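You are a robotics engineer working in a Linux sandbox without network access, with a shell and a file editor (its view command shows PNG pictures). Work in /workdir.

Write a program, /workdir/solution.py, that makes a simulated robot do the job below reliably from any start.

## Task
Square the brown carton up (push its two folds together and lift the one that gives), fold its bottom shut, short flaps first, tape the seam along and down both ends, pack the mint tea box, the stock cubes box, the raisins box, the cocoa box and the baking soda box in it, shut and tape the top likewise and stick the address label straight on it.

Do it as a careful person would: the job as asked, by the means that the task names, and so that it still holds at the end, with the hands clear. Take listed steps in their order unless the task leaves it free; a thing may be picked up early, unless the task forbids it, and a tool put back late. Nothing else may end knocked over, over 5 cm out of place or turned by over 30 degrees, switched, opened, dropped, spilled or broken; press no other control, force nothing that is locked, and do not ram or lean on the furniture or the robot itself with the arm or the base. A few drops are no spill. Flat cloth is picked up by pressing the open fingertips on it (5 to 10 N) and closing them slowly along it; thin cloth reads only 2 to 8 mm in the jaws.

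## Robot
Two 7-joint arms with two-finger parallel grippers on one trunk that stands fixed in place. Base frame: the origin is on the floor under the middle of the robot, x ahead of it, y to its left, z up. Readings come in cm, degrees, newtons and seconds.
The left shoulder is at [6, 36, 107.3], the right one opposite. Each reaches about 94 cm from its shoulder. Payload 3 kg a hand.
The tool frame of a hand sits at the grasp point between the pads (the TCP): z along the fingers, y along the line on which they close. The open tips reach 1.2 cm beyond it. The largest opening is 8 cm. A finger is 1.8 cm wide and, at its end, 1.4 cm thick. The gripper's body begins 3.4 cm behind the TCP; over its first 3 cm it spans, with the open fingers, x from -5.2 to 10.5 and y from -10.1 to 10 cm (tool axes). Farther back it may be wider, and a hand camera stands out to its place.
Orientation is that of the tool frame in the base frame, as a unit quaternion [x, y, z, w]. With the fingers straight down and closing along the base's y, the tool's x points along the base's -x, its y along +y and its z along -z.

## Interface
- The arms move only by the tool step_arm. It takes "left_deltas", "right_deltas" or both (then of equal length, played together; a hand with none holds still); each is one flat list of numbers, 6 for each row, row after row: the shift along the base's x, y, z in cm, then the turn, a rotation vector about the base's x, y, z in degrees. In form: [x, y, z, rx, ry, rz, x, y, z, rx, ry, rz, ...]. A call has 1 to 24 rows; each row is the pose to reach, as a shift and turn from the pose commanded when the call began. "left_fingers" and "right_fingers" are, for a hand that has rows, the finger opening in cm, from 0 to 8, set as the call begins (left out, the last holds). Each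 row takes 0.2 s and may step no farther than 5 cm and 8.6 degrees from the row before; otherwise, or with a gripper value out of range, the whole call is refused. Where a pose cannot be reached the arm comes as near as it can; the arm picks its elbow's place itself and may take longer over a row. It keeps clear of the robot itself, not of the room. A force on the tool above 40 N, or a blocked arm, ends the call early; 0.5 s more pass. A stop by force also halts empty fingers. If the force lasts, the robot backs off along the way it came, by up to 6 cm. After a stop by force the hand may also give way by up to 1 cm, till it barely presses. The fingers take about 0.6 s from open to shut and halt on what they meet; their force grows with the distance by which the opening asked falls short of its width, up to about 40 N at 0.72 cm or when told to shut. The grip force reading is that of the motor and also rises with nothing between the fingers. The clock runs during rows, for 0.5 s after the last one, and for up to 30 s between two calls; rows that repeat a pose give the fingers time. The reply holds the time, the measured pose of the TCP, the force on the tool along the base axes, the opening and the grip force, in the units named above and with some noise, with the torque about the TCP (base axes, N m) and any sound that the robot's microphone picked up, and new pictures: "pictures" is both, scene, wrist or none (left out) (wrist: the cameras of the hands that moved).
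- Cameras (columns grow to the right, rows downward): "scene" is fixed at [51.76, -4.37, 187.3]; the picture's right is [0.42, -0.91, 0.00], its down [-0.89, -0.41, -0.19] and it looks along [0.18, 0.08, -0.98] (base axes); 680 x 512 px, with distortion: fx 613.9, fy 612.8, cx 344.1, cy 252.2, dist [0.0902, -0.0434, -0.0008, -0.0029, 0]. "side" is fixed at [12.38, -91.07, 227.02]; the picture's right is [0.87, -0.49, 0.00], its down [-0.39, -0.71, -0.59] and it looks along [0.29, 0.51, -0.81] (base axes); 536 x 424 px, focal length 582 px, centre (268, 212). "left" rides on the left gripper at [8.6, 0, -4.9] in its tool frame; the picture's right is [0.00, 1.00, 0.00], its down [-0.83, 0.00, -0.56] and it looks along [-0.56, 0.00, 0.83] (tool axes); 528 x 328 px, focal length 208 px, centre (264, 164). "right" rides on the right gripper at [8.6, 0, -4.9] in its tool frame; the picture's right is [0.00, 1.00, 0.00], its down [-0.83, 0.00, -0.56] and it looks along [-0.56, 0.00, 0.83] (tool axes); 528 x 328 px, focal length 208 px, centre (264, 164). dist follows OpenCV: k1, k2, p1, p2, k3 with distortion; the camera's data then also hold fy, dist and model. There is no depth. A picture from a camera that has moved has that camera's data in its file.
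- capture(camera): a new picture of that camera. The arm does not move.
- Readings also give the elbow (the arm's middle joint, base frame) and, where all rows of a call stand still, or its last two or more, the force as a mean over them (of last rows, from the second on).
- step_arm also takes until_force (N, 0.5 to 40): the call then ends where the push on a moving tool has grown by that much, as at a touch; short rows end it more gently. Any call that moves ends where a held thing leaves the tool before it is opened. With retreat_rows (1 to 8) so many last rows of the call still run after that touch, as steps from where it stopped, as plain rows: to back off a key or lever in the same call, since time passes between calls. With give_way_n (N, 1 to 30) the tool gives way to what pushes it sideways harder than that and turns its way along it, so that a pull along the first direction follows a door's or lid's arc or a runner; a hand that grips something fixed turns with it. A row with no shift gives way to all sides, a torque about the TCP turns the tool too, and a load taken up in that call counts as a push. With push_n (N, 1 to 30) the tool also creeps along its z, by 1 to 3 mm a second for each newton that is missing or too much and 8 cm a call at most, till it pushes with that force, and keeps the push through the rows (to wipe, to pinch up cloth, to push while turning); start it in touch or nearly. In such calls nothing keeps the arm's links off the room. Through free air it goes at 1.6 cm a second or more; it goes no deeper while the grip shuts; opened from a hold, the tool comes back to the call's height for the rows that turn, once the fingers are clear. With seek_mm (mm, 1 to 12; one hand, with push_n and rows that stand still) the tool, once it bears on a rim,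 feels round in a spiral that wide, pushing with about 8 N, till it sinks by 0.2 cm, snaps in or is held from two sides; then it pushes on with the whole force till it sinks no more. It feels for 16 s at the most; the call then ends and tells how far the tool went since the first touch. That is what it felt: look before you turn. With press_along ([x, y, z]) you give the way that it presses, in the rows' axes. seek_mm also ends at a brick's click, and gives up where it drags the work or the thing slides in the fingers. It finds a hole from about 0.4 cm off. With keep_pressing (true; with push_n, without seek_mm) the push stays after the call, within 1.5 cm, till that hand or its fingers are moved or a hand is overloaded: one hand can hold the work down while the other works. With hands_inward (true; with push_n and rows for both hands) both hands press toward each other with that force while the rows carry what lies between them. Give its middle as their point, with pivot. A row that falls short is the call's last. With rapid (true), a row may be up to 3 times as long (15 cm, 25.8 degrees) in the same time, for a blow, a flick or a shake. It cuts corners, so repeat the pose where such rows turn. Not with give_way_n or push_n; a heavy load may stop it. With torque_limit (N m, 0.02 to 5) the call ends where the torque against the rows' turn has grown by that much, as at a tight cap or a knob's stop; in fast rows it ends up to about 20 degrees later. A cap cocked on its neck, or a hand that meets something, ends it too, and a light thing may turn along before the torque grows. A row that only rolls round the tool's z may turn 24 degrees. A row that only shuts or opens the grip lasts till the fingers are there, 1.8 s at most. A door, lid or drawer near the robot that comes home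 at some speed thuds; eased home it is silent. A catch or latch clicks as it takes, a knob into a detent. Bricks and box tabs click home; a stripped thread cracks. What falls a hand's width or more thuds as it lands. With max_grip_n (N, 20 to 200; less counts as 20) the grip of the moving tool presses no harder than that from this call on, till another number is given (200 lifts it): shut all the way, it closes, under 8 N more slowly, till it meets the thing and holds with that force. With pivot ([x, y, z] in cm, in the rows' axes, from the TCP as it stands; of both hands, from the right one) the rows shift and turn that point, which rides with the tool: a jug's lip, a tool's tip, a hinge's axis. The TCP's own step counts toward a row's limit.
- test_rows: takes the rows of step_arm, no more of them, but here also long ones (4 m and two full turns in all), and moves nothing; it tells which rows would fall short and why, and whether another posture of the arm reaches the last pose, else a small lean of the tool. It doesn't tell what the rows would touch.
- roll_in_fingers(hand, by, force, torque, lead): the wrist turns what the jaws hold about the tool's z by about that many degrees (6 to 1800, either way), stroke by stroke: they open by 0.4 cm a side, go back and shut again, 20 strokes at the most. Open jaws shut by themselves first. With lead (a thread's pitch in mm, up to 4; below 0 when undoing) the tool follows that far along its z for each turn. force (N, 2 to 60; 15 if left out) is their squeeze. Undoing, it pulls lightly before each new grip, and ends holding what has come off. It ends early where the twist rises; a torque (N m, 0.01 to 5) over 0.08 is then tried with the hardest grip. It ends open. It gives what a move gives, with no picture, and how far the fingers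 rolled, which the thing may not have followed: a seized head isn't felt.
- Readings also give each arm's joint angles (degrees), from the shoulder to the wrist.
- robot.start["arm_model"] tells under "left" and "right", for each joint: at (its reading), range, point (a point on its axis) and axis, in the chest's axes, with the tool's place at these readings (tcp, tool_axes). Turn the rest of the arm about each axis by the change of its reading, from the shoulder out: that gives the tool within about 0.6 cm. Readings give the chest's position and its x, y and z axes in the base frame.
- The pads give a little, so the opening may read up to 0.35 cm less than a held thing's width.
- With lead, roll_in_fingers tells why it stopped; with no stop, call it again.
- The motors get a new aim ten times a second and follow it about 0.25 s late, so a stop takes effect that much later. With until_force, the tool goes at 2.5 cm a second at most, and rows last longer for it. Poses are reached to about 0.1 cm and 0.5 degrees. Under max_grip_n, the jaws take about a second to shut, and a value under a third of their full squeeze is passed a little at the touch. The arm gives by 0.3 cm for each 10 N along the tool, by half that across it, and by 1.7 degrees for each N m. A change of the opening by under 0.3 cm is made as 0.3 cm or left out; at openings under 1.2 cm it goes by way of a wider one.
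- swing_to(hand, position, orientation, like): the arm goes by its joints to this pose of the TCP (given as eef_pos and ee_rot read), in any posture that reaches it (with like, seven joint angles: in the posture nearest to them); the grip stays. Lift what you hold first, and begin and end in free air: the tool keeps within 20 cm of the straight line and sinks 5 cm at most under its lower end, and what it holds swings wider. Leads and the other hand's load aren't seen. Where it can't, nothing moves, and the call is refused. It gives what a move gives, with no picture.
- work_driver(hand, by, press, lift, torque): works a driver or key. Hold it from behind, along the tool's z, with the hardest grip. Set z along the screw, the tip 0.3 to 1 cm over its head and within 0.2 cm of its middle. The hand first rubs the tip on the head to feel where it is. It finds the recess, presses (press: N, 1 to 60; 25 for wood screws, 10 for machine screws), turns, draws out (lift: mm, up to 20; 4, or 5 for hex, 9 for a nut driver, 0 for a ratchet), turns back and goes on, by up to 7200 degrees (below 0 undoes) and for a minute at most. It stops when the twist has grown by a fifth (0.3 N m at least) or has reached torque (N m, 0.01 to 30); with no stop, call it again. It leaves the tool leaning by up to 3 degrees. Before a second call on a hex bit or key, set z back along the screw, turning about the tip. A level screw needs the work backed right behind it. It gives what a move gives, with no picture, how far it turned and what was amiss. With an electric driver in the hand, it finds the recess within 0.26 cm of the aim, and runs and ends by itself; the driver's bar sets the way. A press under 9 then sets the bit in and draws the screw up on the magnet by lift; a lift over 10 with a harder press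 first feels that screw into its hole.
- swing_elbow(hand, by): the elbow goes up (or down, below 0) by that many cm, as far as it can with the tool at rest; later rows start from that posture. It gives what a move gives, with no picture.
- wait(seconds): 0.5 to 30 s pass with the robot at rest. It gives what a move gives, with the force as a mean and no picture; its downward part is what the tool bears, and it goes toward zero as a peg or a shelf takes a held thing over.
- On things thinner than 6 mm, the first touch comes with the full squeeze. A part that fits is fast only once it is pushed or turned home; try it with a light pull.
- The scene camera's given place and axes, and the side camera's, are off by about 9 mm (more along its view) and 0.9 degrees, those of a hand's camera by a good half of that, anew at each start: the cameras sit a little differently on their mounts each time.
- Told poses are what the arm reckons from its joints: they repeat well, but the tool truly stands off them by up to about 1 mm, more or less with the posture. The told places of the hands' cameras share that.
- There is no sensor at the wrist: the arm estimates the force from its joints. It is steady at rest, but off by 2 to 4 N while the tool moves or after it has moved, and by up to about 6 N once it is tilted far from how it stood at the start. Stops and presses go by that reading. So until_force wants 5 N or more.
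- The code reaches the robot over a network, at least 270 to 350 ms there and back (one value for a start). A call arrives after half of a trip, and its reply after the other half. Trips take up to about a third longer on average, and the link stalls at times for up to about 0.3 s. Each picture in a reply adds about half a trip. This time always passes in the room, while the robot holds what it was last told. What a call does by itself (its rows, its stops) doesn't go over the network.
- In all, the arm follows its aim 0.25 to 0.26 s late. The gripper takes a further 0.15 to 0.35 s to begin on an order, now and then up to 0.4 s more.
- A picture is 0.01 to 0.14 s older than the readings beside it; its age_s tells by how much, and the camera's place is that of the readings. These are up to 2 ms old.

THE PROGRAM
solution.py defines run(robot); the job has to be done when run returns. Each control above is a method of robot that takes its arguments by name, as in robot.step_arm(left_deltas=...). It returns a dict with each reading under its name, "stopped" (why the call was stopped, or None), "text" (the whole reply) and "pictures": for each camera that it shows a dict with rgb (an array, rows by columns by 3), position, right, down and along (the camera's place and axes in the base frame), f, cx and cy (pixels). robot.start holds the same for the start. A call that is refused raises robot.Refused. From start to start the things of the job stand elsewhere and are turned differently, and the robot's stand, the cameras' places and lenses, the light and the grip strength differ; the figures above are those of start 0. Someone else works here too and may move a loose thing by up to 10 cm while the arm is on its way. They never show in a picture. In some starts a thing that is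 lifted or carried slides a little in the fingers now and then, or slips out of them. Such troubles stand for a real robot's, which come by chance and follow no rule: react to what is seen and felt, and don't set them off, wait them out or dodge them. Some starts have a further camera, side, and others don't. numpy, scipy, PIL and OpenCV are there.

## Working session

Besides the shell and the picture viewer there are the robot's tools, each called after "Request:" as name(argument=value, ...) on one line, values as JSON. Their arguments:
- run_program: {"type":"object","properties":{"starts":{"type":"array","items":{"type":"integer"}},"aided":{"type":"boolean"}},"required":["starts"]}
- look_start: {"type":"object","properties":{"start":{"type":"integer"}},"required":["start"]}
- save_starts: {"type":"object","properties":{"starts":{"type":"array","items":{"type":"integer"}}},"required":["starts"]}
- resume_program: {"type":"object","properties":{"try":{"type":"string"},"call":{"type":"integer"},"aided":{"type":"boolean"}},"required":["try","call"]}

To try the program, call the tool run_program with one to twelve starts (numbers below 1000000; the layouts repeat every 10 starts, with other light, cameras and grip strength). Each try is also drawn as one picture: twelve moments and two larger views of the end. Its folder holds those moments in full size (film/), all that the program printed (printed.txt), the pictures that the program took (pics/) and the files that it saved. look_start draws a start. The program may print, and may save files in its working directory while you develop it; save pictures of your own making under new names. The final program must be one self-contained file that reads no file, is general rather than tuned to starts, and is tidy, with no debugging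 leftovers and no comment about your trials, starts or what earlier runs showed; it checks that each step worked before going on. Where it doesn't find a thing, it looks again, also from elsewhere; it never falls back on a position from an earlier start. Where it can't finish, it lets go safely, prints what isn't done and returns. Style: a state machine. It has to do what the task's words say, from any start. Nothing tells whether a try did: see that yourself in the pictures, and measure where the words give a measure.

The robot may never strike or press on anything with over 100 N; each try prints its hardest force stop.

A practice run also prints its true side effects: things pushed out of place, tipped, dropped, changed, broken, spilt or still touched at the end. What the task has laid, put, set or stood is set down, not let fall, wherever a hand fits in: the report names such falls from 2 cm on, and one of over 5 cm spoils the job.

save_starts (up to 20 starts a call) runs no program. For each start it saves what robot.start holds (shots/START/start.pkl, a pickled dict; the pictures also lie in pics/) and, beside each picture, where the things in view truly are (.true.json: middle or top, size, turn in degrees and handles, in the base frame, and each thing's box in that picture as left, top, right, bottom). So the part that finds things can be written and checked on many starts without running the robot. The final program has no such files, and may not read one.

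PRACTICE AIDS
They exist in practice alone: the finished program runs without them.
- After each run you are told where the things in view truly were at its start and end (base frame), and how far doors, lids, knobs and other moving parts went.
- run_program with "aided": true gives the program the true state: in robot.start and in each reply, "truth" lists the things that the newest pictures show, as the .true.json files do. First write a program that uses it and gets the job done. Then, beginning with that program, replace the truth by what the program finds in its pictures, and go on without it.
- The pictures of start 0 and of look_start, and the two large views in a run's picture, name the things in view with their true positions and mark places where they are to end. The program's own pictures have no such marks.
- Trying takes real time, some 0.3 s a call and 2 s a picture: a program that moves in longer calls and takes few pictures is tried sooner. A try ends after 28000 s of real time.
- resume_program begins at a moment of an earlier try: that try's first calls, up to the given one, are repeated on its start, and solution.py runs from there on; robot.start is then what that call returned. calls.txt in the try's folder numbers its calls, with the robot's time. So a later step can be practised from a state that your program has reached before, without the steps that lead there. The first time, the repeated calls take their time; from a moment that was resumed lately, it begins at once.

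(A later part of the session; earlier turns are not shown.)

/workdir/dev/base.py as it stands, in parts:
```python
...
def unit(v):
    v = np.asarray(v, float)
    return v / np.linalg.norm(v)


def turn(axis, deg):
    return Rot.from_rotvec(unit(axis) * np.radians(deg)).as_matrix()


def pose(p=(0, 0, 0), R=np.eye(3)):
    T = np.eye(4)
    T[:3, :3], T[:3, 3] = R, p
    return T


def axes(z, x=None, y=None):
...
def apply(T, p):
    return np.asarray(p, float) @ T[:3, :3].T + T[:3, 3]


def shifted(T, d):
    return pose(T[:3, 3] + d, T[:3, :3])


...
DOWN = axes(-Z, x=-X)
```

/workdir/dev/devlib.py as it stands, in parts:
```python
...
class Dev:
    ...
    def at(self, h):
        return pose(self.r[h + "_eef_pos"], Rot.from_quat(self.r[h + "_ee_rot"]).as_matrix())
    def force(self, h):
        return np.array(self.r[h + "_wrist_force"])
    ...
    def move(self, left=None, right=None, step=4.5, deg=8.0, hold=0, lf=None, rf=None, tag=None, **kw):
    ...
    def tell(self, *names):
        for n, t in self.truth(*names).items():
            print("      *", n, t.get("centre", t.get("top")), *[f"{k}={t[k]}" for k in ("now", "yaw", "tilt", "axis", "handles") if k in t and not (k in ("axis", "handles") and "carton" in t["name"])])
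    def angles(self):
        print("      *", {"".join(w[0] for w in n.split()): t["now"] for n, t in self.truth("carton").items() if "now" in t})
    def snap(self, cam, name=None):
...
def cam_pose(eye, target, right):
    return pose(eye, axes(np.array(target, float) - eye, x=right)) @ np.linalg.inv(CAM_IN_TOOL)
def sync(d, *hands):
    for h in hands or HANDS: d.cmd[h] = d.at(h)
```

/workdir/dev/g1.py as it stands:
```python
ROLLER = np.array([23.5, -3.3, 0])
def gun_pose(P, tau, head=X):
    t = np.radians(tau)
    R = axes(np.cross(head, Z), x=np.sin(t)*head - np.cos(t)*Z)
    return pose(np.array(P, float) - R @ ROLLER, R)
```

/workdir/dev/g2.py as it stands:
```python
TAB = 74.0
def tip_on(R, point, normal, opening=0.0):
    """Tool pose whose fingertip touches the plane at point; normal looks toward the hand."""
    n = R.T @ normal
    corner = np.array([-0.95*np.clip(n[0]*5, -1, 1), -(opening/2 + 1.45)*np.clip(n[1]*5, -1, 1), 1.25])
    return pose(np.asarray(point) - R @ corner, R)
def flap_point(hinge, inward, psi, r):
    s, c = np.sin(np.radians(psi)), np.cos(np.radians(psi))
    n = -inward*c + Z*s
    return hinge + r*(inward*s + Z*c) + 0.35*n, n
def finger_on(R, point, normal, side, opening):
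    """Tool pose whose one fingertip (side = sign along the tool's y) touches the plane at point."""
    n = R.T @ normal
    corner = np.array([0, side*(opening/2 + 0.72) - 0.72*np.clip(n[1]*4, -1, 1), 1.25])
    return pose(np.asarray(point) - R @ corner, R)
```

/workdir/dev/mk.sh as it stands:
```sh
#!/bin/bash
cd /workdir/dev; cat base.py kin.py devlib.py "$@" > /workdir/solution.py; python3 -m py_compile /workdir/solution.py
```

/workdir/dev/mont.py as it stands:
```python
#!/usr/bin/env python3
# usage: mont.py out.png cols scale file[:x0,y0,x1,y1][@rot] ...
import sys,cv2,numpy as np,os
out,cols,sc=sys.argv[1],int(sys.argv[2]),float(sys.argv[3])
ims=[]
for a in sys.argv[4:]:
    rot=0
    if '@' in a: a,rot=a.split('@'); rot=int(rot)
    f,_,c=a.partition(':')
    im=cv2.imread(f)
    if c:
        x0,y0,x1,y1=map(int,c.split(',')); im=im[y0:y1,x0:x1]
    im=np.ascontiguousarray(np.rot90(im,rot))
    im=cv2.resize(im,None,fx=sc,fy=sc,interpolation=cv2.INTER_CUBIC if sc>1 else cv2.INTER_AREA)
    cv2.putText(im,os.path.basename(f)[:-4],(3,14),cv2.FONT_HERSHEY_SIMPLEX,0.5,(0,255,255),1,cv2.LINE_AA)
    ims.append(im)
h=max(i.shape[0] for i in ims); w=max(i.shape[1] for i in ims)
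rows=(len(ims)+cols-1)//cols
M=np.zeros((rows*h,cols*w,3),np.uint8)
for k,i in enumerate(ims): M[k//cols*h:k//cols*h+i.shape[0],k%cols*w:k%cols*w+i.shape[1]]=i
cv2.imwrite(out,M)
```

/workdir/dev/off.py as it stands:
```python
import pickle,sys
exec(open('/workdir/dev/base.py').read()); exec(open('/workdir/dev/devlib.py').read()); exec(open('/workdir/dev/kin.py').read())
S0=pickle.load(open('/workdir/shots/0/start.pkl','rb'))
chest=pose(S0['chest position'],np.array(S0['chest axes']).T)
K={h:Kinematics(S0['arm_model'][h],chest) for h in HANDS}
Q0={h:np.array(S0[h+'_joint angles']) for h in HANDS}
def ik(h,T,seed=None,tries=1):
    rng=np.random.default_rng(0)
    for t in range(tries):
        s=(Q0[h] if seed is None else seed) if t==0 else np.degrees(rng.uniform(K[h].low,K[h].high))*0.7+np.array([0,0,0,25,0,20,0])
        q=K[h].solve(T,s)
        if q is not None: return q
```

View /workdir/v/a.png

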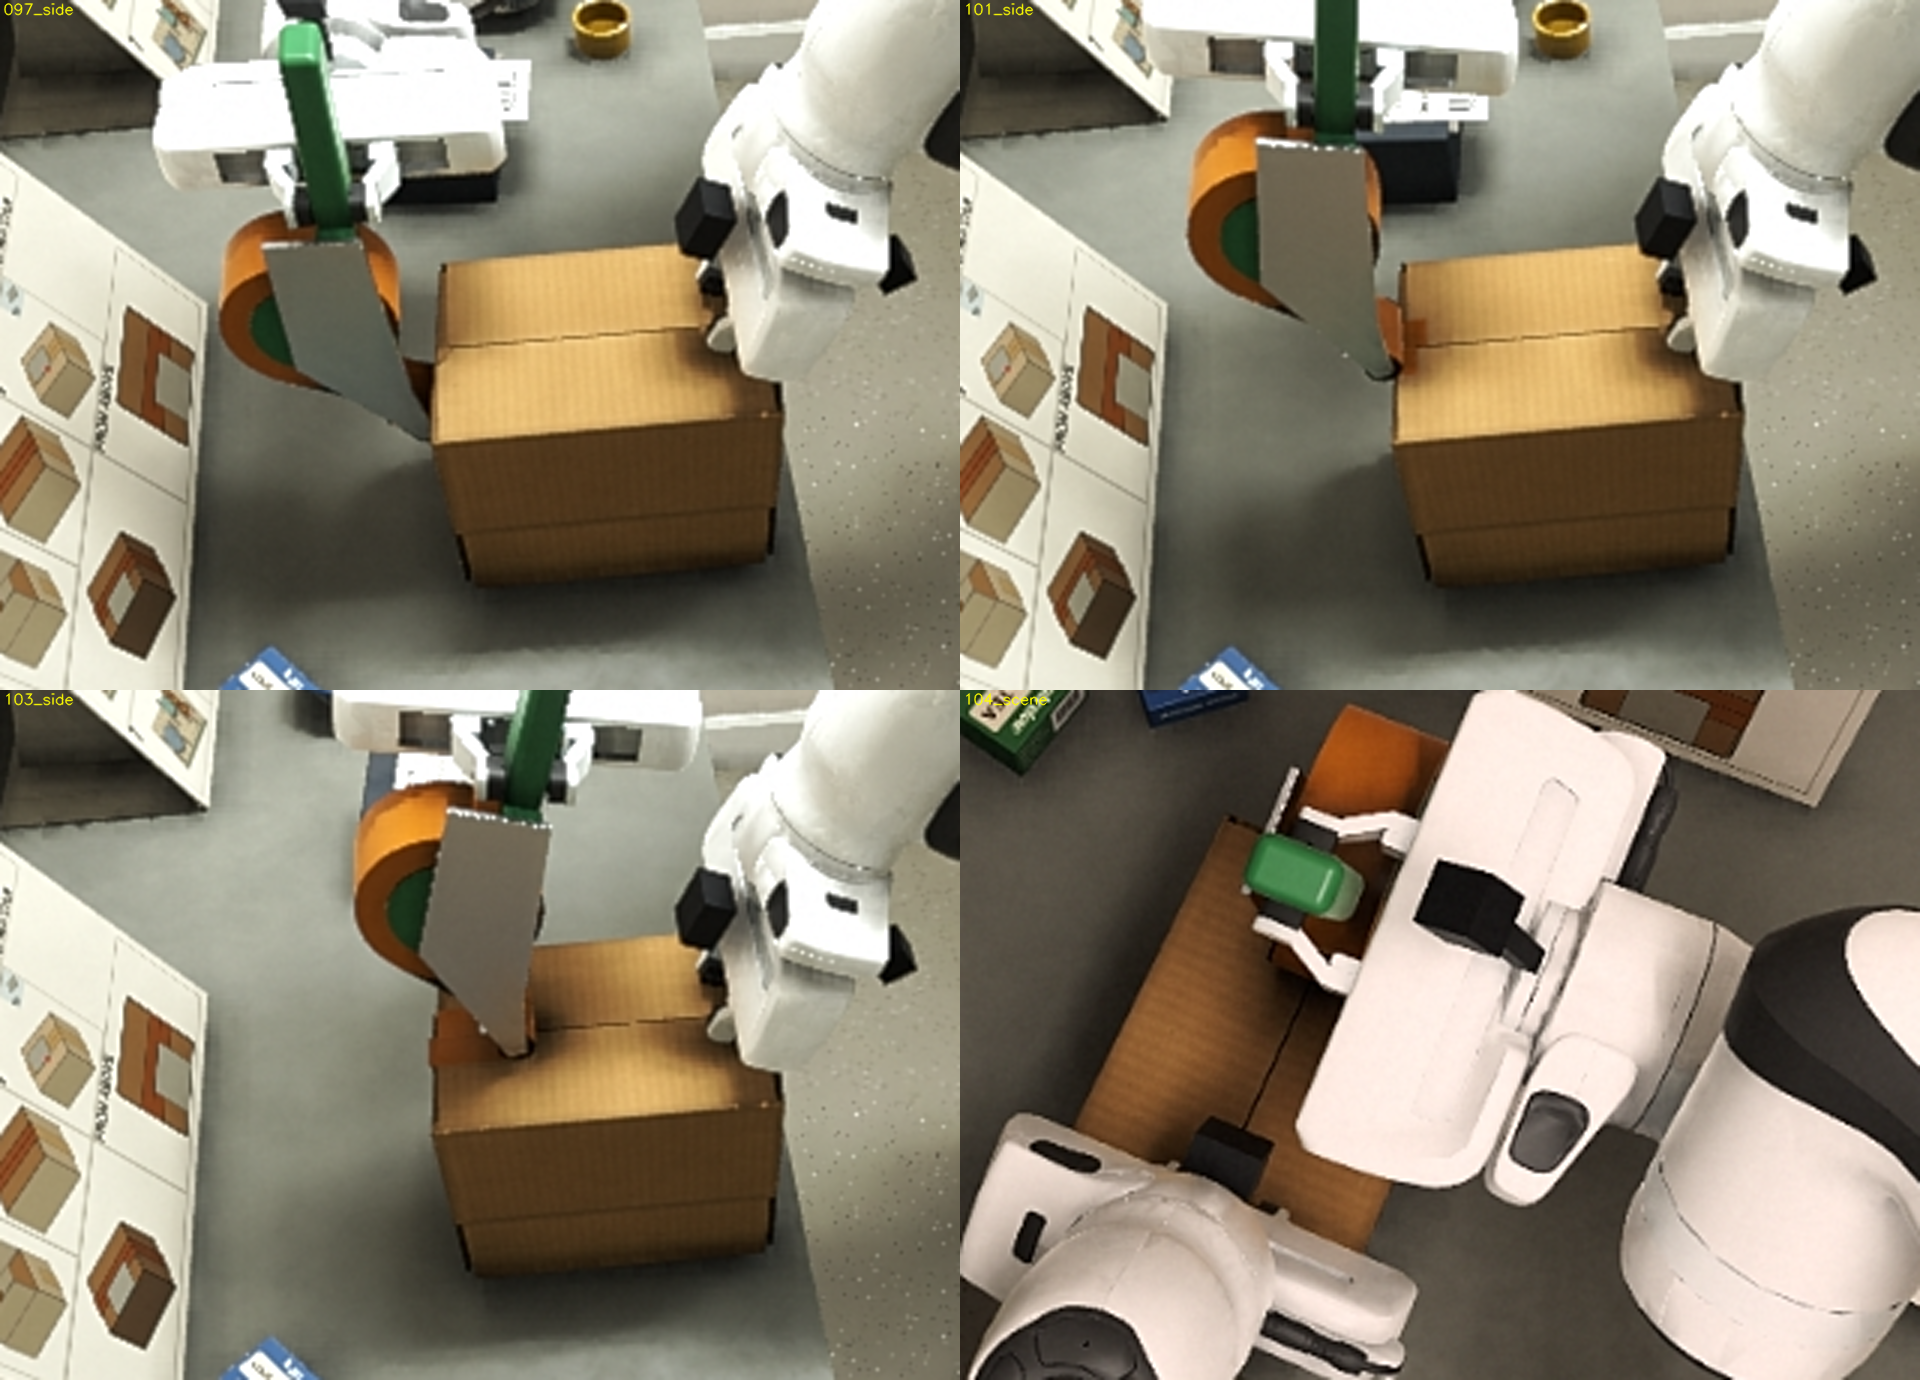

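```bash
cd /workdir; cat > dev/e15.py <<'EOF'
def run(robot):
    d = Dev(robot)
    C = np.array([64.65, 5.1, 86.6]); TOP = 92.0; FAR = 75.85; NEAR = 53.35
    TinG = pose([4.8, 0, -0.2], DOWN)
    tool = lambda P, tau: gun_pose(P, tau) @ TinG
    d.cmd["right"] = tool((FAR-8, C[1], TOP+0.75), 10)
    def roller(): return apply(d.at("right") @ np.linalg.inv(TinG), ROLLER)
    def rep(): print("      roller", roller(), "M", d.r["right_moment"], "LF", d.force("left"))
    d.move(left=shifted(d.cmd["left"], Z*4-X*3), step=1, hold=3, tag="left off"); rep(); sync(d, "left")
    d.snap("left"); d.angles()
    LS = turn(X, -45) @ axes(-Z, x=Y)
    P = np.array([FAR-5, C[1]+5, TOP])
    d.move(left=[shifted(d.cmd["left"], Y*18), tip_on(LS, P + Z*5 + Y*12, Z), tip_on(LS, P + Z*2, Z)], tag="round")
    d.move(left=tip_on(LS, P - Z*0.5, Z), step=0.7, hold=2, tag="hold")
    d.move(right=tool((FAR-12, C[1], TOP+0.85), 0), step=0.6, deg=2, hold=2, tag="top"); rep()
    d.move(right=tool((NEAR+3, C[1], TOP+0.85), 0), step=1.0, hold=2, tag="top"); rep()
    d.move(right=tool((NEAR, C[1], TOP+0.85), 25), step=0.6, deg=4, hold=2, tag="edge"); rep()
    d.snap("side")
    arc = [tool((NEAR - 0.85*np.sin(a), C[1], TOP + 0.85*np.cos(a)), 25 + 55*a/1.57) for a in np.radians([22, 45, 67, 90])]
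    d.move(right=arc, step=3, deg=5, hold=2, tag="corner"); rep()
    d.move(right=tool((NEAR-0.85, C[1], TOP-5.5), 80), step=0.6, hold=2, tag="down"); rep()
    d.snap("side"); d.tell("gun", "wall")
    for tau in (60, 50, 40, 35, 30, 25):
        d.move(right=tool((NEAR-0.85, C[1], TOP-5.5), tau), step=3, deg=4, hold=2, tag=f"tilt{tau}"); rep()
    d.snap("side"); d.tell("gun", "wall")
    d.move(right=tool((NEAR-8, C[1], TOP-5.5), 40), step=1, deg=4, hold=2, tag="away"); rep()
    d.snap("side"); d.snap("scene"); d.tell("gun", "wall"); d.angles()
EOF
dev/mk.sh g1.py g2.py e15.py
```

```text
(no output)
```

Request:
resume_program(try="runs/025_start1", call=73, aided=true)

```text
start 1: the program ran to its end; ended at 228 s after 21 calls; force stops 0; side effects: lp carton front bottom is still touched; lp gun is still touched; picture: runs/026_start1/film.png
truly, at the start (base frame, cm): brown carton middle [71.0, 15.5, 74.2], turned -90.0 degrees; mint tea box middle [83.2, 30.3, 76.0], turned 168.0 degrees; brown carton inside top [66.5, 15.5, 81.8], turned -90.0 degrees; stock cubes box middle [59.7, 45.1, 75.3], turned 111.0 degrees; raisins box middle [69.4, 36.4, 75.6], turned 167.0 degrees; cocoa box middle [82.6, 39.1, 76.0], turned 175.0 degrees; baking soda box middle [89.3, 21.3, 75.5], turned -49.0 degrees; address label middle [74.1, -33.5, 81.5], turned -95.0 degrees; brown carton back bottom flap middle [62.1, 0.5, 75.1], turned to 0.0 degrees (shut 90.0, open 0.0); green tape gun middle [70.5, -17.2, 76.9], turned -7.0 degrees; brown carton left bottom flap middle [62.5, 19.0, 74.8], turned to 0.0 degrees (shut 90.0, open 0.0); brown carton back wall middle [71.0, 0.5, 75.1], turned to 178.0 degrees (shut 90.0, open 0.0); brown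 carton front bottom flap middle [62.1, 15.5, 74.2], turned to 0.0 degrees (shut 90.0, open 0.0); brown carton left wall middle [71.0, 19.0, 74.8], turned to 2.0 degrees (shut 90.0, open 0.0); label feeder middle [76.7, -33.7, 77.7], turned -95.0 degrees; brown carton back top flap middle [79.9, 0.5, 75.1], turned to 0.0 degrees (shut 90.0, open 0.0)
truly, at the end (base frame, cm): brown carton middle [64.9, 12.8, 86.6], turned 179.0 degrees; mint tea box middle [83.2, 30.3, 76.0], turned 168.0 degrees; brown carton inside top [64.8, 5.1, 91.1], turned 179.0 degrees; stock cubes box middle [59.7, 45.1, 75.3], turned 111.0 degrees; raisins box middle [69.4, 36.4, 75.6], turned 167.0 degrees; cocoa box middle [82.6, 39.1, 76.0], turned 175.0 degrees; baking soda box middle [89.3, 21.3, 75.5], turned -49.0 degrees; address label middle [74.1, -33.5, 81.5], turned -95.0 degrees; brown carton left bottom flap middle [71.9, 5.2, 91.2], turned to 91.8 degrees (shut 90.0, open 0.0); brown carton front bottom flap middle [64.9, 8.9, 91.7], turned to 90.3 degrees (shut 90.0, open 0.0); green tape gun middle [39.9, 4.8, 98.7], turned -1.0 degrees; brown carton left wall middle [75.7, 4.9, 86.6], turned to 87.4 degrees (shut 90.0, open 0.0); brown carton back bottom flap middle [64.1, 1.2, 91.7], turned to 90.3 degrees (shut 90.0, open 0.0); brown carton right bottom flap middle [57.1, 5.0, 91.2], turned to 92.0 degrees (shut 90.0, open 0.0); brown carton back wall middle [64.1, -2.6, 86.6], turned to 92.6 degrees (shut 90.0, open 0.0); brown carton left top flap middle [75.7, 4.9, 78.2], turned to 0.0 degrees (shut 90.0, open 0.0)
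truly, parts that move: brown carton back bottom flap turns from 90 (shut) to 0 (open) degrees: 0 at the start, 0 to 90.4 on the way, 90.3 at the end; brown carton left bottom flap turns from 90 (shut) to 0 (open) degrees: 0 at the start, 0 to 91.8 on the way, 91.8 at the end; brown carton back wall turns from 90 (shut) to 0 (open) degrees: 178 at the start, 92.6 to 178 on the way, 92.6 at the end; brown carton front bottom flap turns from 90 (shut) to 0 (open) degrees: 0 at the start, 0 to 90.4 on the way, 90.3 at the end; brown carton left wall turns from 90 (shut) to 0 (open) degrees: 2 at the start, 2 to 87.4 on the way, 87.4 at the end; brown carton back top flap turns from 90 (shut) to 0 (open) degrees: 0 at the start, 0 to 0 on the way, 0 at the end; brown carton right bottom flap turns from 90 (shut) to 0 (open) degrees: 92 at the start, 92 to 92 on the way, 92 at the end; brown carton right wall turns from 90 (shut) to 0 (open) degrees: 87.4 at the start, 87.4 to 87.4 on the way, 87.4 at the end
 | r p=[ 59.65   5.42 111.83] e=0.30,0.8 F=[ 0.8  2.8 12. ] o=2.21
    heard: rip, rip
      roller [56.13  5.16 93.17] M [-0.31, 0.49, -0.35] LF [-0.6  0.4  5.1]
[edge] #7 t=203.9 | r p=[ 48.4    5.37 111.31] e=0.14,0.4 F=[-0.5  3.   7.1] o=2.25
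    heard: rip
      roller [53.43  5.23 93.  ] M [-0.3, -0.18, -0.36] LF [-0.9  0.1  5.1]
[corner] #9 t=208.0 | r p=[34.47  5.37 98.59] e=0.22,1.0 F=[-4.5  2.7  6. ] o=2.23
      roller [52.42  5.2  92.38] M [-0.32, -0.58, -0.21] LF [-1.   0.3  4.8]
[down] #10 t=211.3 | r p=[34.67  5.34 93.1 ] e=0.11,1.9 F=[-2.4  2.4 10.9] o=2.86
      roller [52.72  5.17 87.19] M [-0.66, -1.04, -0.28] LF [0.6 0.4 4.4]
      * green tape gun [39.1, 4.9, 95.6] yaw=0.0 tilt=90 handles=[[30.2, 4.9, 92.4]]
      * left wall [75.7, 4.9, 86.6] now=87.4
      * back wall [64.1, -2.6, 86.6] now=92.6
[tilt60] #12 t=214.0 | r p=[38.    5.33 98.84] e=0.14,1.6 F=[-2.3  3.3  6.2] o=3.0
    heard: rip
      roller [52.88  5.24 87.04] M [-0.46, -0.61, -0.47] LF [0.1 0.2 4.7]
[tilt50] #13 t=215.8 | r p=[ 40.29   5.4  101.27] e=0.24,2.2 F=[-1.3  1.8  9.4] o=3.09
    heard: rip
      roller [53.05  5.27 87.2 ] M [-0.59, -1.33, -0.33] LF [0.2 0.1 4.6]
[tilt40] #14 t=217.6 | r p=[ 43.03   5.36 103.29] e=0.35,2.6 F=[-3.9  3.7 10.4] o=3.25
    heard: rip
      roller [53.25  5.21 87.28] M [-0.37, -1.55, -0.61] LF [ 0.4 -0.1  4.4]
[tilt35] #15 t=219.3 | r p=[ 44.51   5.43 104.08] e=0.39,3.0 F=[-4.   4.5 11.2] o=3.36
      roller [53.42  5.33 87.31] M [-0.4, -1.57, -0.38] LF [ 0.4 -0.2  4.5]
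[tilt30] #16 t=220.9 | r p=[ 46.02   5.42 104.75] e=0.42,3.6 F=[-3.8  1.9 13.7] o=3.49
    heard: rip
      roller [53.6   5.33 87.34] M [-0.36, -1.78, -0.37] LF [ 0.6 -0.1  4.3]
[tilt25] #17 t=222.5 | r p=[ 47.62   5.43 105.3 ] e=0.48,3.7 F=[-5.4  1.6 16.8] o=3.65
      roller [53.71  5.35 87.31] M [-0.54, -1.83, -0.56] LF [0.5 0.  4.1]
      * green tape gun [52.8, 5.0, 104.4] yaw=0.0 tilt=90 handles=[[43.8, 5.0, 107.5]]
      * left wall [75.7, 4.9, 86.6] now=87.4
      * back wall [64.1, -2.6, 86.6] now=92.6
[away] #19 t=226.7 | r p=[ 35.87   5.29 102.91] e=0.04,0.7 F=[-2.4  1.8  0.1] o=2.65
    heard: rip, rip, snap
      roller [45.17  5.07 86.35] M [-0.36, 0.26, -0.35] LF [-1.7  1.   6.1]
      * green tape gun [39.9, 4.8, 98.7] yaw=-1.0 tilt=90 handles=[[34.2, 4.9, 106.3]]
      * left wall [75.7, 4.9, 86.6] now=87.4
      * back wall [64.1, -2.6, 86.6] now=92.6
      * {'lbf': 91.8, 'fbf': 90.3, 'lw': 87.4, 'bbf': 90.3, 'rbf': 92.0, 'bw': 92.6, 'ltf': 0.0}
```

```bash
cd /workdir; head -20 runs/026_start1/printed.txt; ls runs/026_start1/pics; cat runs/026_start1/calls.txt | tail -22; P=runs/026_start1/pics; python3 dev/mont.py v/a.png 2 3 $(for f in $P/*side.png; do echo $f:130,10,450,240; done | tail -4)
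```

```text
[left off] #1 t=186.6 | l p=[53.79  4.53 96.72] e=0.58,0.2 F=[ 0.5  0.3 -0.6] o=3.51
      roller [67.96  5.22 93.16] M [-0.32, -0.11, -0.18] LF [ 0.5  0.3 -0.6]
      * {'rbf': 92.0, 'rw': 87.4, 'bbf': 90.4, 'fbf': 90.4, 'bw': 92.6, 'rtf': -0.0, 'lbf': 91.8}
[round] #3 t=191.7 | l p=[70.94 10.37 95.61] e=0.12,0.4 F=[ 2.5  2.2 -0.1] o=3.51
    heard: rip
[hold] #4 t=193.8 | l p=[70.94 10.29 93.31] e=0.27,0.1 F=[0.1 0.4 4.8] o=3.51
[top] #5 t=196.0 | r p=[ 67.1    5.4  111.84] e=0.31,0.7 F=[0.8 2.8 9. ] o=2.21
    heard: rip
      roller [63.61  5.18 93.17] M [-0.42, 0.39, -0.01] LF [-0.5  0.5  5.2]
[top] #6 t=198.8 | r p=[ 59.65   5.42 111.83] e=0.30,0.8 F=[ 0.8  2.8 12. ] o=2.21
    heard: rip, rip
      roller [56.13  5.16 93.17] M [-0.31, 0.49, -0.35] LF [-0.6  0.4  5.1]
[edge] #7 t=203.9 | r p=[ 48.4    5.37 111.31] e=0.14,0.4 F=[-0.5  3.   7.1] o=2.25
    heard: rip
      roller [53.43  5.23 93.  ] M [-0.3, -0.18, -0.36] LF [-0.9  0.1  5.1]
[corner] #9 t=208.0 | r p=[34.47  5.37 98.59] e=0.22,1.0 F=[-4.5  2.7  6. ] o=2.23
      roller [52.42  5.2  92.38] M [-0.32, -0.58, -0.21] LF [-1.   0.3  4.8]
[down] #10 t=211.3 | r p=[34.67  5.34 93.1 ] e=0.11,1.9 F=[-2.4  2.4 10.9] o=2.86
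      roller [52.72  5.17 87.19] M [-0.66, -1.04, -0.28] LF [0.6 0.4 4.4]
      * green tape gun [39.1, 4.9, 95.6] yaw=0.0 tilt=90 handles=[[30.2, 4.9, 92.4]]
106_scene.json
106_scene.png
108_left.json
108_left.png
115_side.json
115_side.png
119_side.json
119_side.png
127_side.json
127_side.png
129_side.json
129_side.png
130_scene.json
130_scene.png
73 184.1 s capture
74 186.6 s step_arm
75 186.9 s capture
76 191.7 s step_arm
77 193.8 s step_arm
78 196.0 s step_arm
79 198.8 s step_arm
80 203.9 s step_arm
81 204.3 s capture
82 208.0 s step_arm
83 211.3 s step_arm
84 211.6 s capture
85 214.0 s step_arm
86 215.8 s step_arm
87 217.6 s step_arm
88 219.3 s step_arm
89 220.9 s step_arm
90 222.5 s step_arm
91 222.9 s capture
92 226.7 s step_arm
93 227.0 s capture
94 227.5 s capture
```

View /workdir/v/a.png

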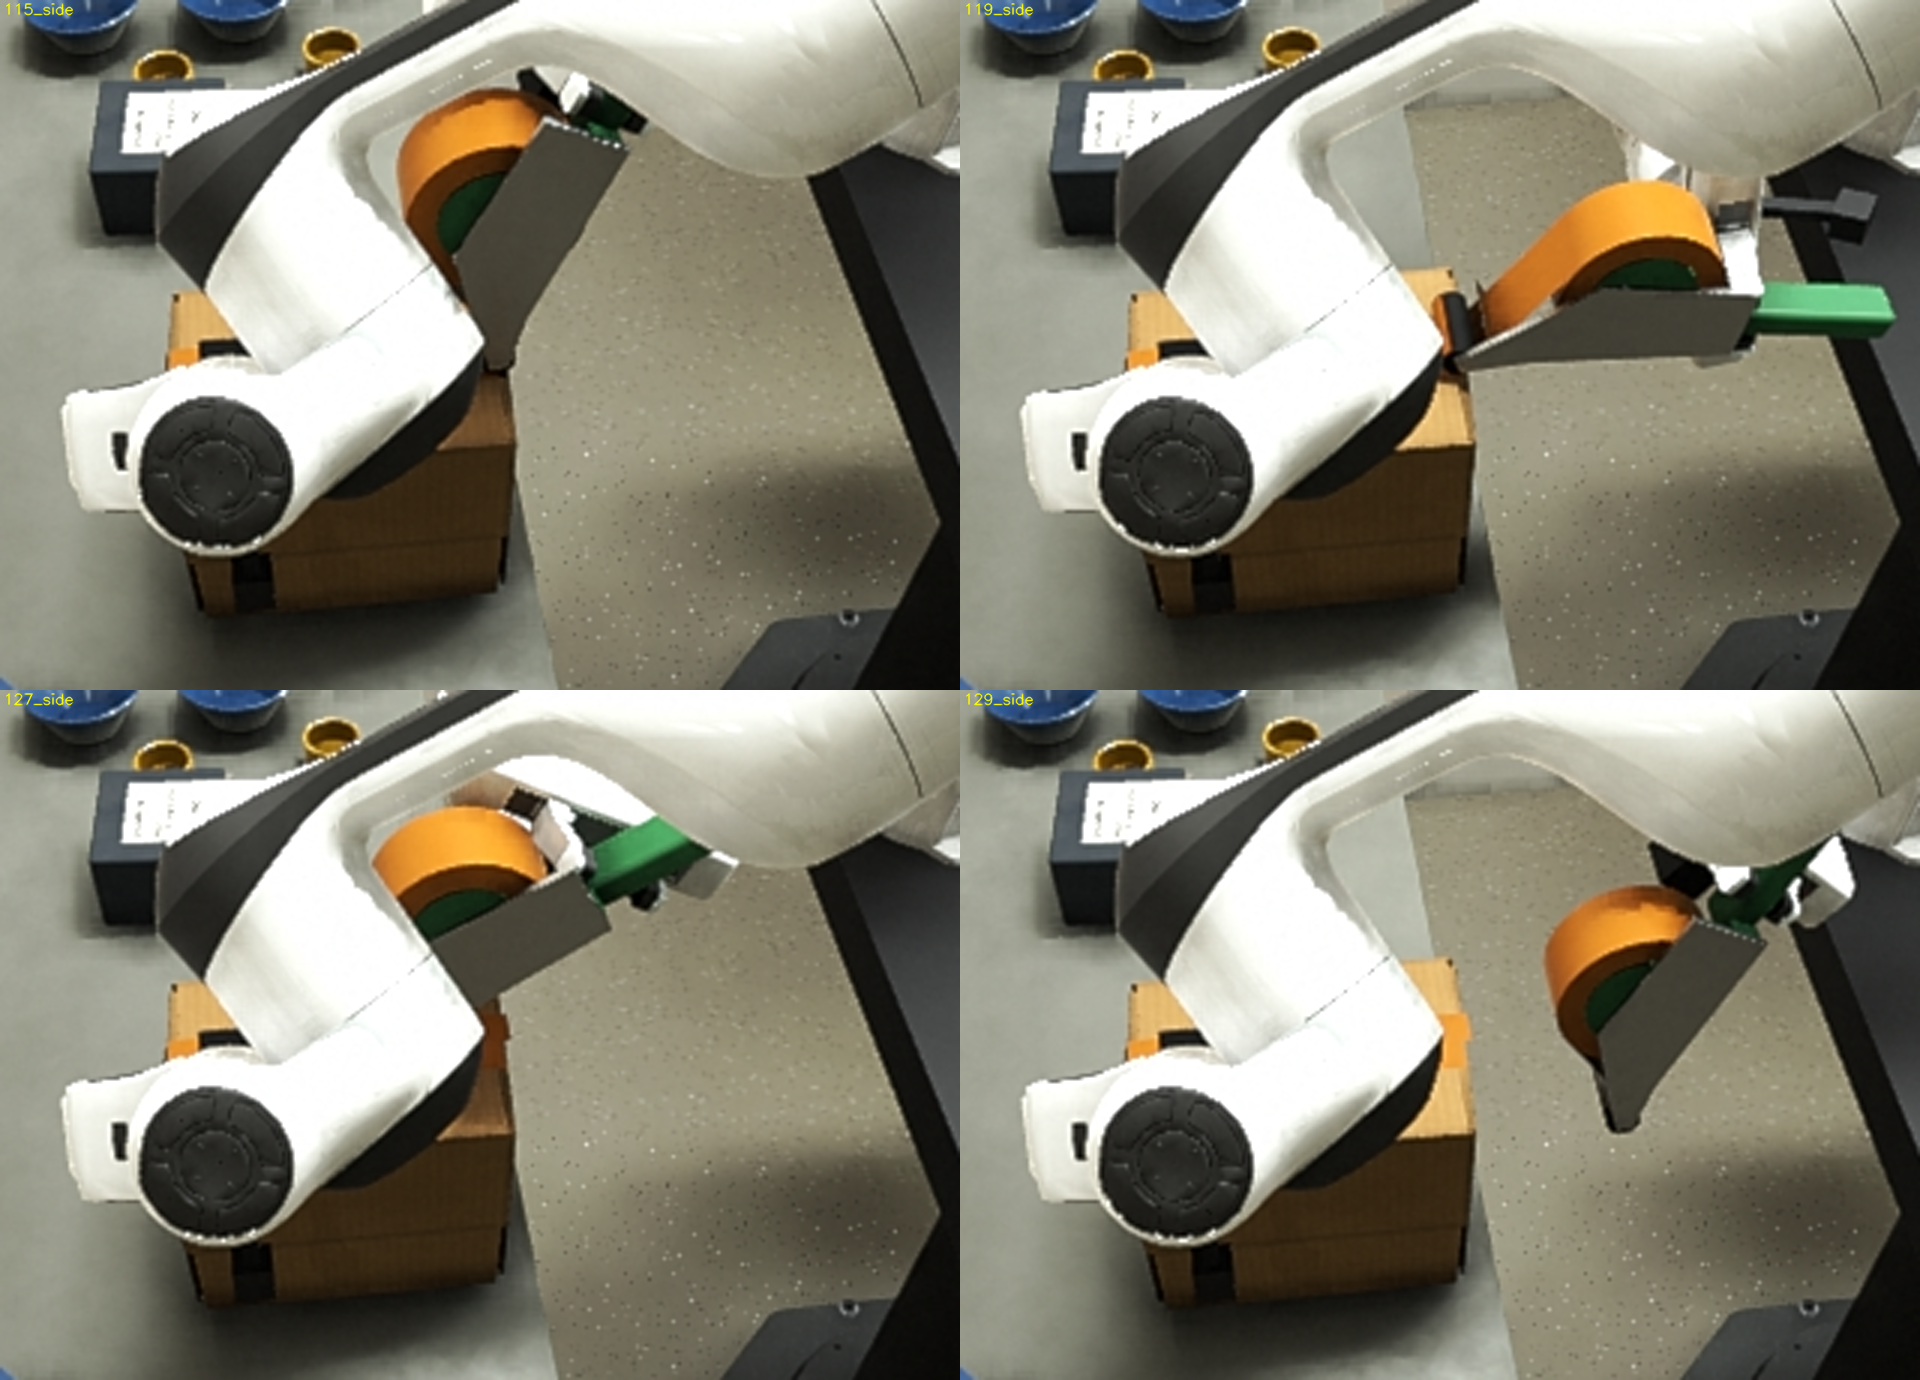

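```bash
cd /workdir; cat > dev/e16.py <<'EOF'
def run(robot):
    d = Dev(robot)
    C = np.array([64.65, 5.1, 86.6]); TOP = 92.0; FAR = 75.85; NEAR = 53.35
    d.move(left=shifted(d.cmd["left"], Z*6+Y*6), right=shifted(d.cmd["right"], Z*8-Y*25), hold=2); sync(d)
    d.move(left=cam_pose([64.6, 12, 118], [64.6, 5, 92], -X), hold=2, tag="top", lf=8); d.snap("left")
    d.move(left=cam_pose([86, 17, 98], [76, 5, 88], np.array([-0.77, 0.64, 0])), hold=2, tag="far"); d.snap("left")
    d.move(left=[cam_pose([64.6, 22, 110], [64.6, 5, 92], -X), cam_pose([42, 16, 96], [53, 5, 88], np.array([-0.7, -0.7, 0]))], hold=2, tag="near"); d.snap("left")
    d.snap("scene")
    print([t["name"] for t in d.r["truth"]])
EOF
dev/mk.sh g1.py g2.py e16.py; cd dev; python3 - <<'EOF'
exec(open('off.py').read())
for e,t,r in [([64.6, 12, 118], [64.6, 5, 92], -X),([86, 17, 98], [76, 5, 88], np.array([-0.77, 0.64, 0])),([42, 16, 96], [53, 5, 88], np.array([-0.7, -0.7, 0]))]:
  for s in (1,-1):
    T=cam_pose(e,t,s*np.array(r)); print(s,T[:3,3],T[:3,2],T[:3,0],ik('left',T,tries=5))
EOF
```

```text
1 [ 64.6   13.88 108.28] [ 0.   -0.76 -0.65] [ 0.   -0.65  0.76] [  5.46  10.53   4.25 110.76  55.97  63.15  70.62]
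-1 [ 64.6    5.49 110.54] [ 0.    0.33 -0.94] [0.   0.94 0.33] [ 20.88  27.48  15.67  75.21 -22.7   89.97 -52.06]
1 [82.7  13.05 89.55] [-0.64 -0.77  0.03] [0.02 0.02 1.  ] None
-1 [79.71  9.44 96.86] [-0.25 -0.3  -0.92] [ 0.59  0.71 -0.39] None
1 [46.19 11.81 88.07] [ 0.7  -0.7   0.12] [-0.09  0.09  0.99] [ 20.53  23.4   -0.97 159.39 154.51  99.78  -0.84]
-1 [49.    9.   95.79] [ 0.34 -0.34 -0.88] [-0.62  0.62 -0.48] [ 40.31  -1.91  -3.22 149.43  41.09   5.59 -47.96]
```

```bash
cd /workdir/dev; python3 - <<'EOF'
exec(open('off.py').read())
def search(eye,tg):
    for roll in range(0,360,30):
        z=unit(np.array(tg,float)-eye); r=turn(z,roll)@unit(np.cross(z,Z))
        T=cam_pose(eye,tg,r); q=ik('left',T,tries=2)
        if q is not None: print(roll,T[:3,3],T[:3,2],q)
search([84,22,103],[76,5,90]); print(); search([38,18,98],[53,5,88])
EOF
```

```text
180 [ 79.83  13.15 101.51] [-0.15 -0.32 -0.93] [   9.57   55.81    5.57   41.55   15.92   87.49 -103.67]
210 [ 78.01  14.37 101.03] [ 0.08 -0.48 -0.87] [   8.     34.71    4.67   82.17   30.16   55.67 -141.13]
240 [76.96 15.87 99.72] [ 0.22 -0.68 -0.7 ] [  12.98   30.36   -4.21   94.14   60.42   49.19 -189.86]
270 [76.96 17.23 97.94] [ 0.22 -0.85 -0.47] [ -44.3    57.65   65.09   99.38   19.72   31.33 -205.92]
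300 [78.01 18.1  96.15] [ 0.08 -0.97 -0.24] [ -2.72  45.16   3.47  83.5   79.99  76.31 100.23]
330 [79.83 18.24 94.85] [-0.15 -0.99 -0.07] [-6.2  65.7   6.64 54.57 75.21 95.58 83.72]

0 [42.53 14.08 90.12] [ 0.75 -0.65  0.13] [ 27.7   16.96  -6.09 168.65 160.85 103.36  -0.13]
30 [44.15 15.55 90.64] [ 0.54 -0.84  0.06] [ 23.96  14.77 -16.37 162.52 131.28  94.63 -21.38]
60 [45.73 16.28 92.06] [ 0.33 -0.94 -0.12] [ 25.03   8.08 -20.83 156.31 111.96  79.4  -35.02]
90 [46.85 16.08 94.  ] [ 0.19 -0.91 -0.37] [ 29.11   0.14 -20.94 152.02  96.91  61.61 -44.17]
120 [47.2  15.   95.94] [ 0.14 -0.77 -0.62] [ 36.26  -6.85 -19.09 150.49  82.53  42.27 -49.76]
150 [46.7  13.33 97.36] [ 0.21 -0.55 -0.81] [ 46.79 -11.35 -18.21 152.46  63.9   21.76 -49.44]
180 [45.48 11.52 97.88] [ 0.37 -0.32 -0.88] [ 39.45 -12.22  -4.35 159.02  24.21   4.79 -29.58]
210 [43.86 10.05 97.36] [ 0.58 -0.13 -0.81] [-19.16 -19.72  52.11 161.51 -30.48  -3.52   5.37]
240 [42.28  9.32 95.94] [ 0.78 -0.03 -0.62] [-40.12 -52.44  77.78 161.55 -52.14 -18.51  23.93]
270 [41.16  9.52 94.  ] [ 0.93 -0.06 -0.37] [-36.82 -85.07  93.39 167.   -32.05 -31.    11.74]
300 [40.8  10.6  92.06] [ 0.97 -0.2  -0.12] [ -35.77  -44.98   99.4   160.1  -130.02   41.34   71.64]
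330 [41.3  12.26 90.64] [ 0.91 -0.41  0.06] [ -51.89  -42.05  117.02  165.62 -138.4    72.78   57.94]
```

```bash
cd /workdir; cat >> dev/devlib.py <<'EOF'
def view(eye, tg, roll):
    z = unit(np.array(tg, float) - eye)
    return cam_pose(eye, tg, turn(z, roll) @ unit(np.cross(z, Z)))
EOF
cat > dev/e16.py <<'EOF'
def run(robot):
    d = Dev(robot)
    d.move(left=shifted(d.cmd["left"], Z*6+Y*6), right=shifted(d.cmd["right"], Z*8-Y*25), hold=2); sync(d)
    d.move(left=view([84,22,103],[76,5,90],180), hold=2, tag="far", lf=8); d.snap("left")
    d.move(left=cam_pose([64.6, 12, 118], [64.6, 5, 92], X), hold=2, tag="top"); d.snap("left")
    d.move(left=[shifted(view([38,18,98],[53,5,88],120), Z*8), view([38,18,98],[53,5,88],120)], hold=2, tag="near"); d.snap("left")
    d.snap("scene")
    print([t["name"] for t in d.r["truth"]])
EOF
dev/mk.sh g1.py g2.py e16.py
```

```text
(no output)
```

Request:
resume_program(try="runs/026_start1", call=94, aided=true)

```text
start 1: the program ran to its end; ended at 242 s after 8 calls; force stops 0; side effects: lp gun is still touched; picture: runs/027_start1/film.png
truly, at the start (base frame, cm): brown carton middle [71.0, 15.5, 74.2], turned -90.0 degrees; mint tea box middle [83.2, 30.3, 76.0], turned 168.0 degrees; brown carton inside top [66.5, 15.5, 81.8], turned -90.0 degrees; stock cubes box middle [59.7, 45.1, 75.3], turned 111.0 degrees; raisins box middle [69.4, 36.4, 75.6], turned 167.0 degrees; cocoa box middle [82.6, 39.1, 76.0], turned 175.0 degrees; baking soda box middle [89.3, 21.3, 75.5], turned -49.0 degrees; address label middle [74.1, -33.5, 81.5], turned -95.0 degrees; brown carton back bottom flap middle [62.1, 0.5, 75.1], turned to 0.0 degrees (shut 90.0, open 0.0); green tape gun middle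 [70.5, -17.2, 76.9], turned -7.0 degrees; brown carton left bottom flap middle [62.5, 19.0, 74.8], turned to 0.0 degrees (shut 90.0, open 0.0); brown carton back wall middle [71.0, 0.5, 75.1], turned to 178.0 degrees (shut 90.0, open 0.0); brown carton front bottom flap middle [62.1, 15.5, 74.2], turned to 0.0 degrees (shut 90.0, open 0.0); brown carton left wall middle [71.0, 19.0, 74.8], turned to 2.0 degrees (shut 90.0, open 0.0); label feeder middle [76.7, -33.7, 77.7], turned -95.0 degrees; brown carton back top flap middle [79.9, 0.5, 75.1], turned to 0.0 degrees (shut 90.0, open 0.0)
truly, at the end (base frame, cm): brown carton middle [65.0, 12.9, 86.6], turned 179.0 degrees; mint tea box middle [83.2, 30.3, 76.0], turned 168.0 degrees; brown carton inside top [64.9, 5.2, 91.1], turned 179.0 degrees; stock cubes box middle [59.7, 45.1, 75.3], turned 111.0 degrees; raisins box middle [69.4, 36.4, 75.6], turned 167.0 degrees; cocoa box middle [82.6, 39.1, 76.0], turned 175.0 degrees; baking soda box middle [89.3, 21.3, 75.5], turned -49.0 degrees; address label middle [74.1, -33.5, 81.5], turned -95.0 degrees; green tape gun middle [40.3, -20.1, 107.0], turned 0.0 degrees; brown carton right wall middle [53.4, 5.3, 86.6], turned to 87.4 degrees (shut 90.0, open 0.0); brown carton right bottom flap middle [57.2, 5.1, 91.2], turned to 92.0 degrees (shut 90.0, open 0.0); brown carton front bottom flap middle [64.9, 9.1, 91.7], turned to 90.3 degrees (shut 90.0, open 0.0); brown carton right top flap middle [53.4, 5.3, 78.2], turned to -0.0 degrees (shut 90.0, open 0.0); brown carton back bottom flap middle [64.2, 1.3, 91.7], turned to 90.3 degrees (shut 90.0, open 0.0); brown carton front top flap middle [65.0, 12.8, 77.8], turned to 1.4 degrees (shut 90.0, open 0.0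); brown carton back wall middle [64.1, -2.5, 86.6], turned to 92.6 degrees (shut 90.0, open 0.0)
truly, parts that move: brown carton back bottom flap turns from 90 (shut) to 0 (open) degrees: 0 at the start, 0 to 90.4 on the way, 90.3 at the end; brown carton left bottom flap turns from 90 (shut) to 0 (open) degrees: 0 at the start, 0 to 91.8 on the way, 91.8 at the end; brown carton back wall turns from 90 (shut) to 0 (open) degrees: 178 at the start, 92.6 to 178 on the way, 92.6 at the end; brown carton front bottom flap turns from 90 (shut) to 0 (open) degrees: 0 at the start, 0 to 90.4 on the way, 90.3 at the end; brown carton left wall turns from 90 (shut) to 0 (open) degrees: 2 at the start, 2 to 87.4 on the way, 87.4 at the end; brown carton back top flap turns from 90 (shut) to 0 (open) degrees: 0 at the start, 0 to 0 on the way, 0 at the end; brown carton right bottom flap turns from 90 (shut) to 0 (open) degrees: 92 at the start, 92 to 92 on the way, 92 at the end; brown carton right wall turns from 90 (shut) to 0 (open) degrees: 87.4 at the start, 87.4 to 87.4 on the way, 87.4 at the end
[far] #2 t=232.3 | l p=[ 79.81  13.17 101.52] e=0.04,0.2 F=[1.7 0.6 1.3] o=8.0
[top] #4 t=235.4 | l p=[ 64.63   5.54 110.57] e=0.06,0.1 F=[ 0.4 -1.2  0.9] o=8.0
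[near] #6 t=240.5 | l p=[47.19 15.   95.93] e=0.02,0.2 F=[ 1.7  0.  -1.3] o=8.0
['brown carton', 'mint tea box', 'brown carton inside', 'stock cubes box', 'raisins box', 'cocoa box', 'baking soda box', 'address label', 'green tape gun', 'brown carton right wall', 'brown carton right bottom flap', 'brown carton front bottom flap', 'brown carton right top flap', 'brown carton back bottom flap', 'brown carton front top flap', 'brown carton back wall']
```

```bash
cd /workdir; P=runs/027_start1/pics; ls $P; python3 dev/mont.py v/a.png 2 1.8 $(ls $P/*left.png | tail -3) $(ls $P/*scene.png | tail -1):150,130,678,458
```

```text
132_scene.json
132_scene.png
135_left.json
135_left.png
137_left.json
137_left.png
140_left.json
140_left.png
141_scene.json
141_scene.png
```

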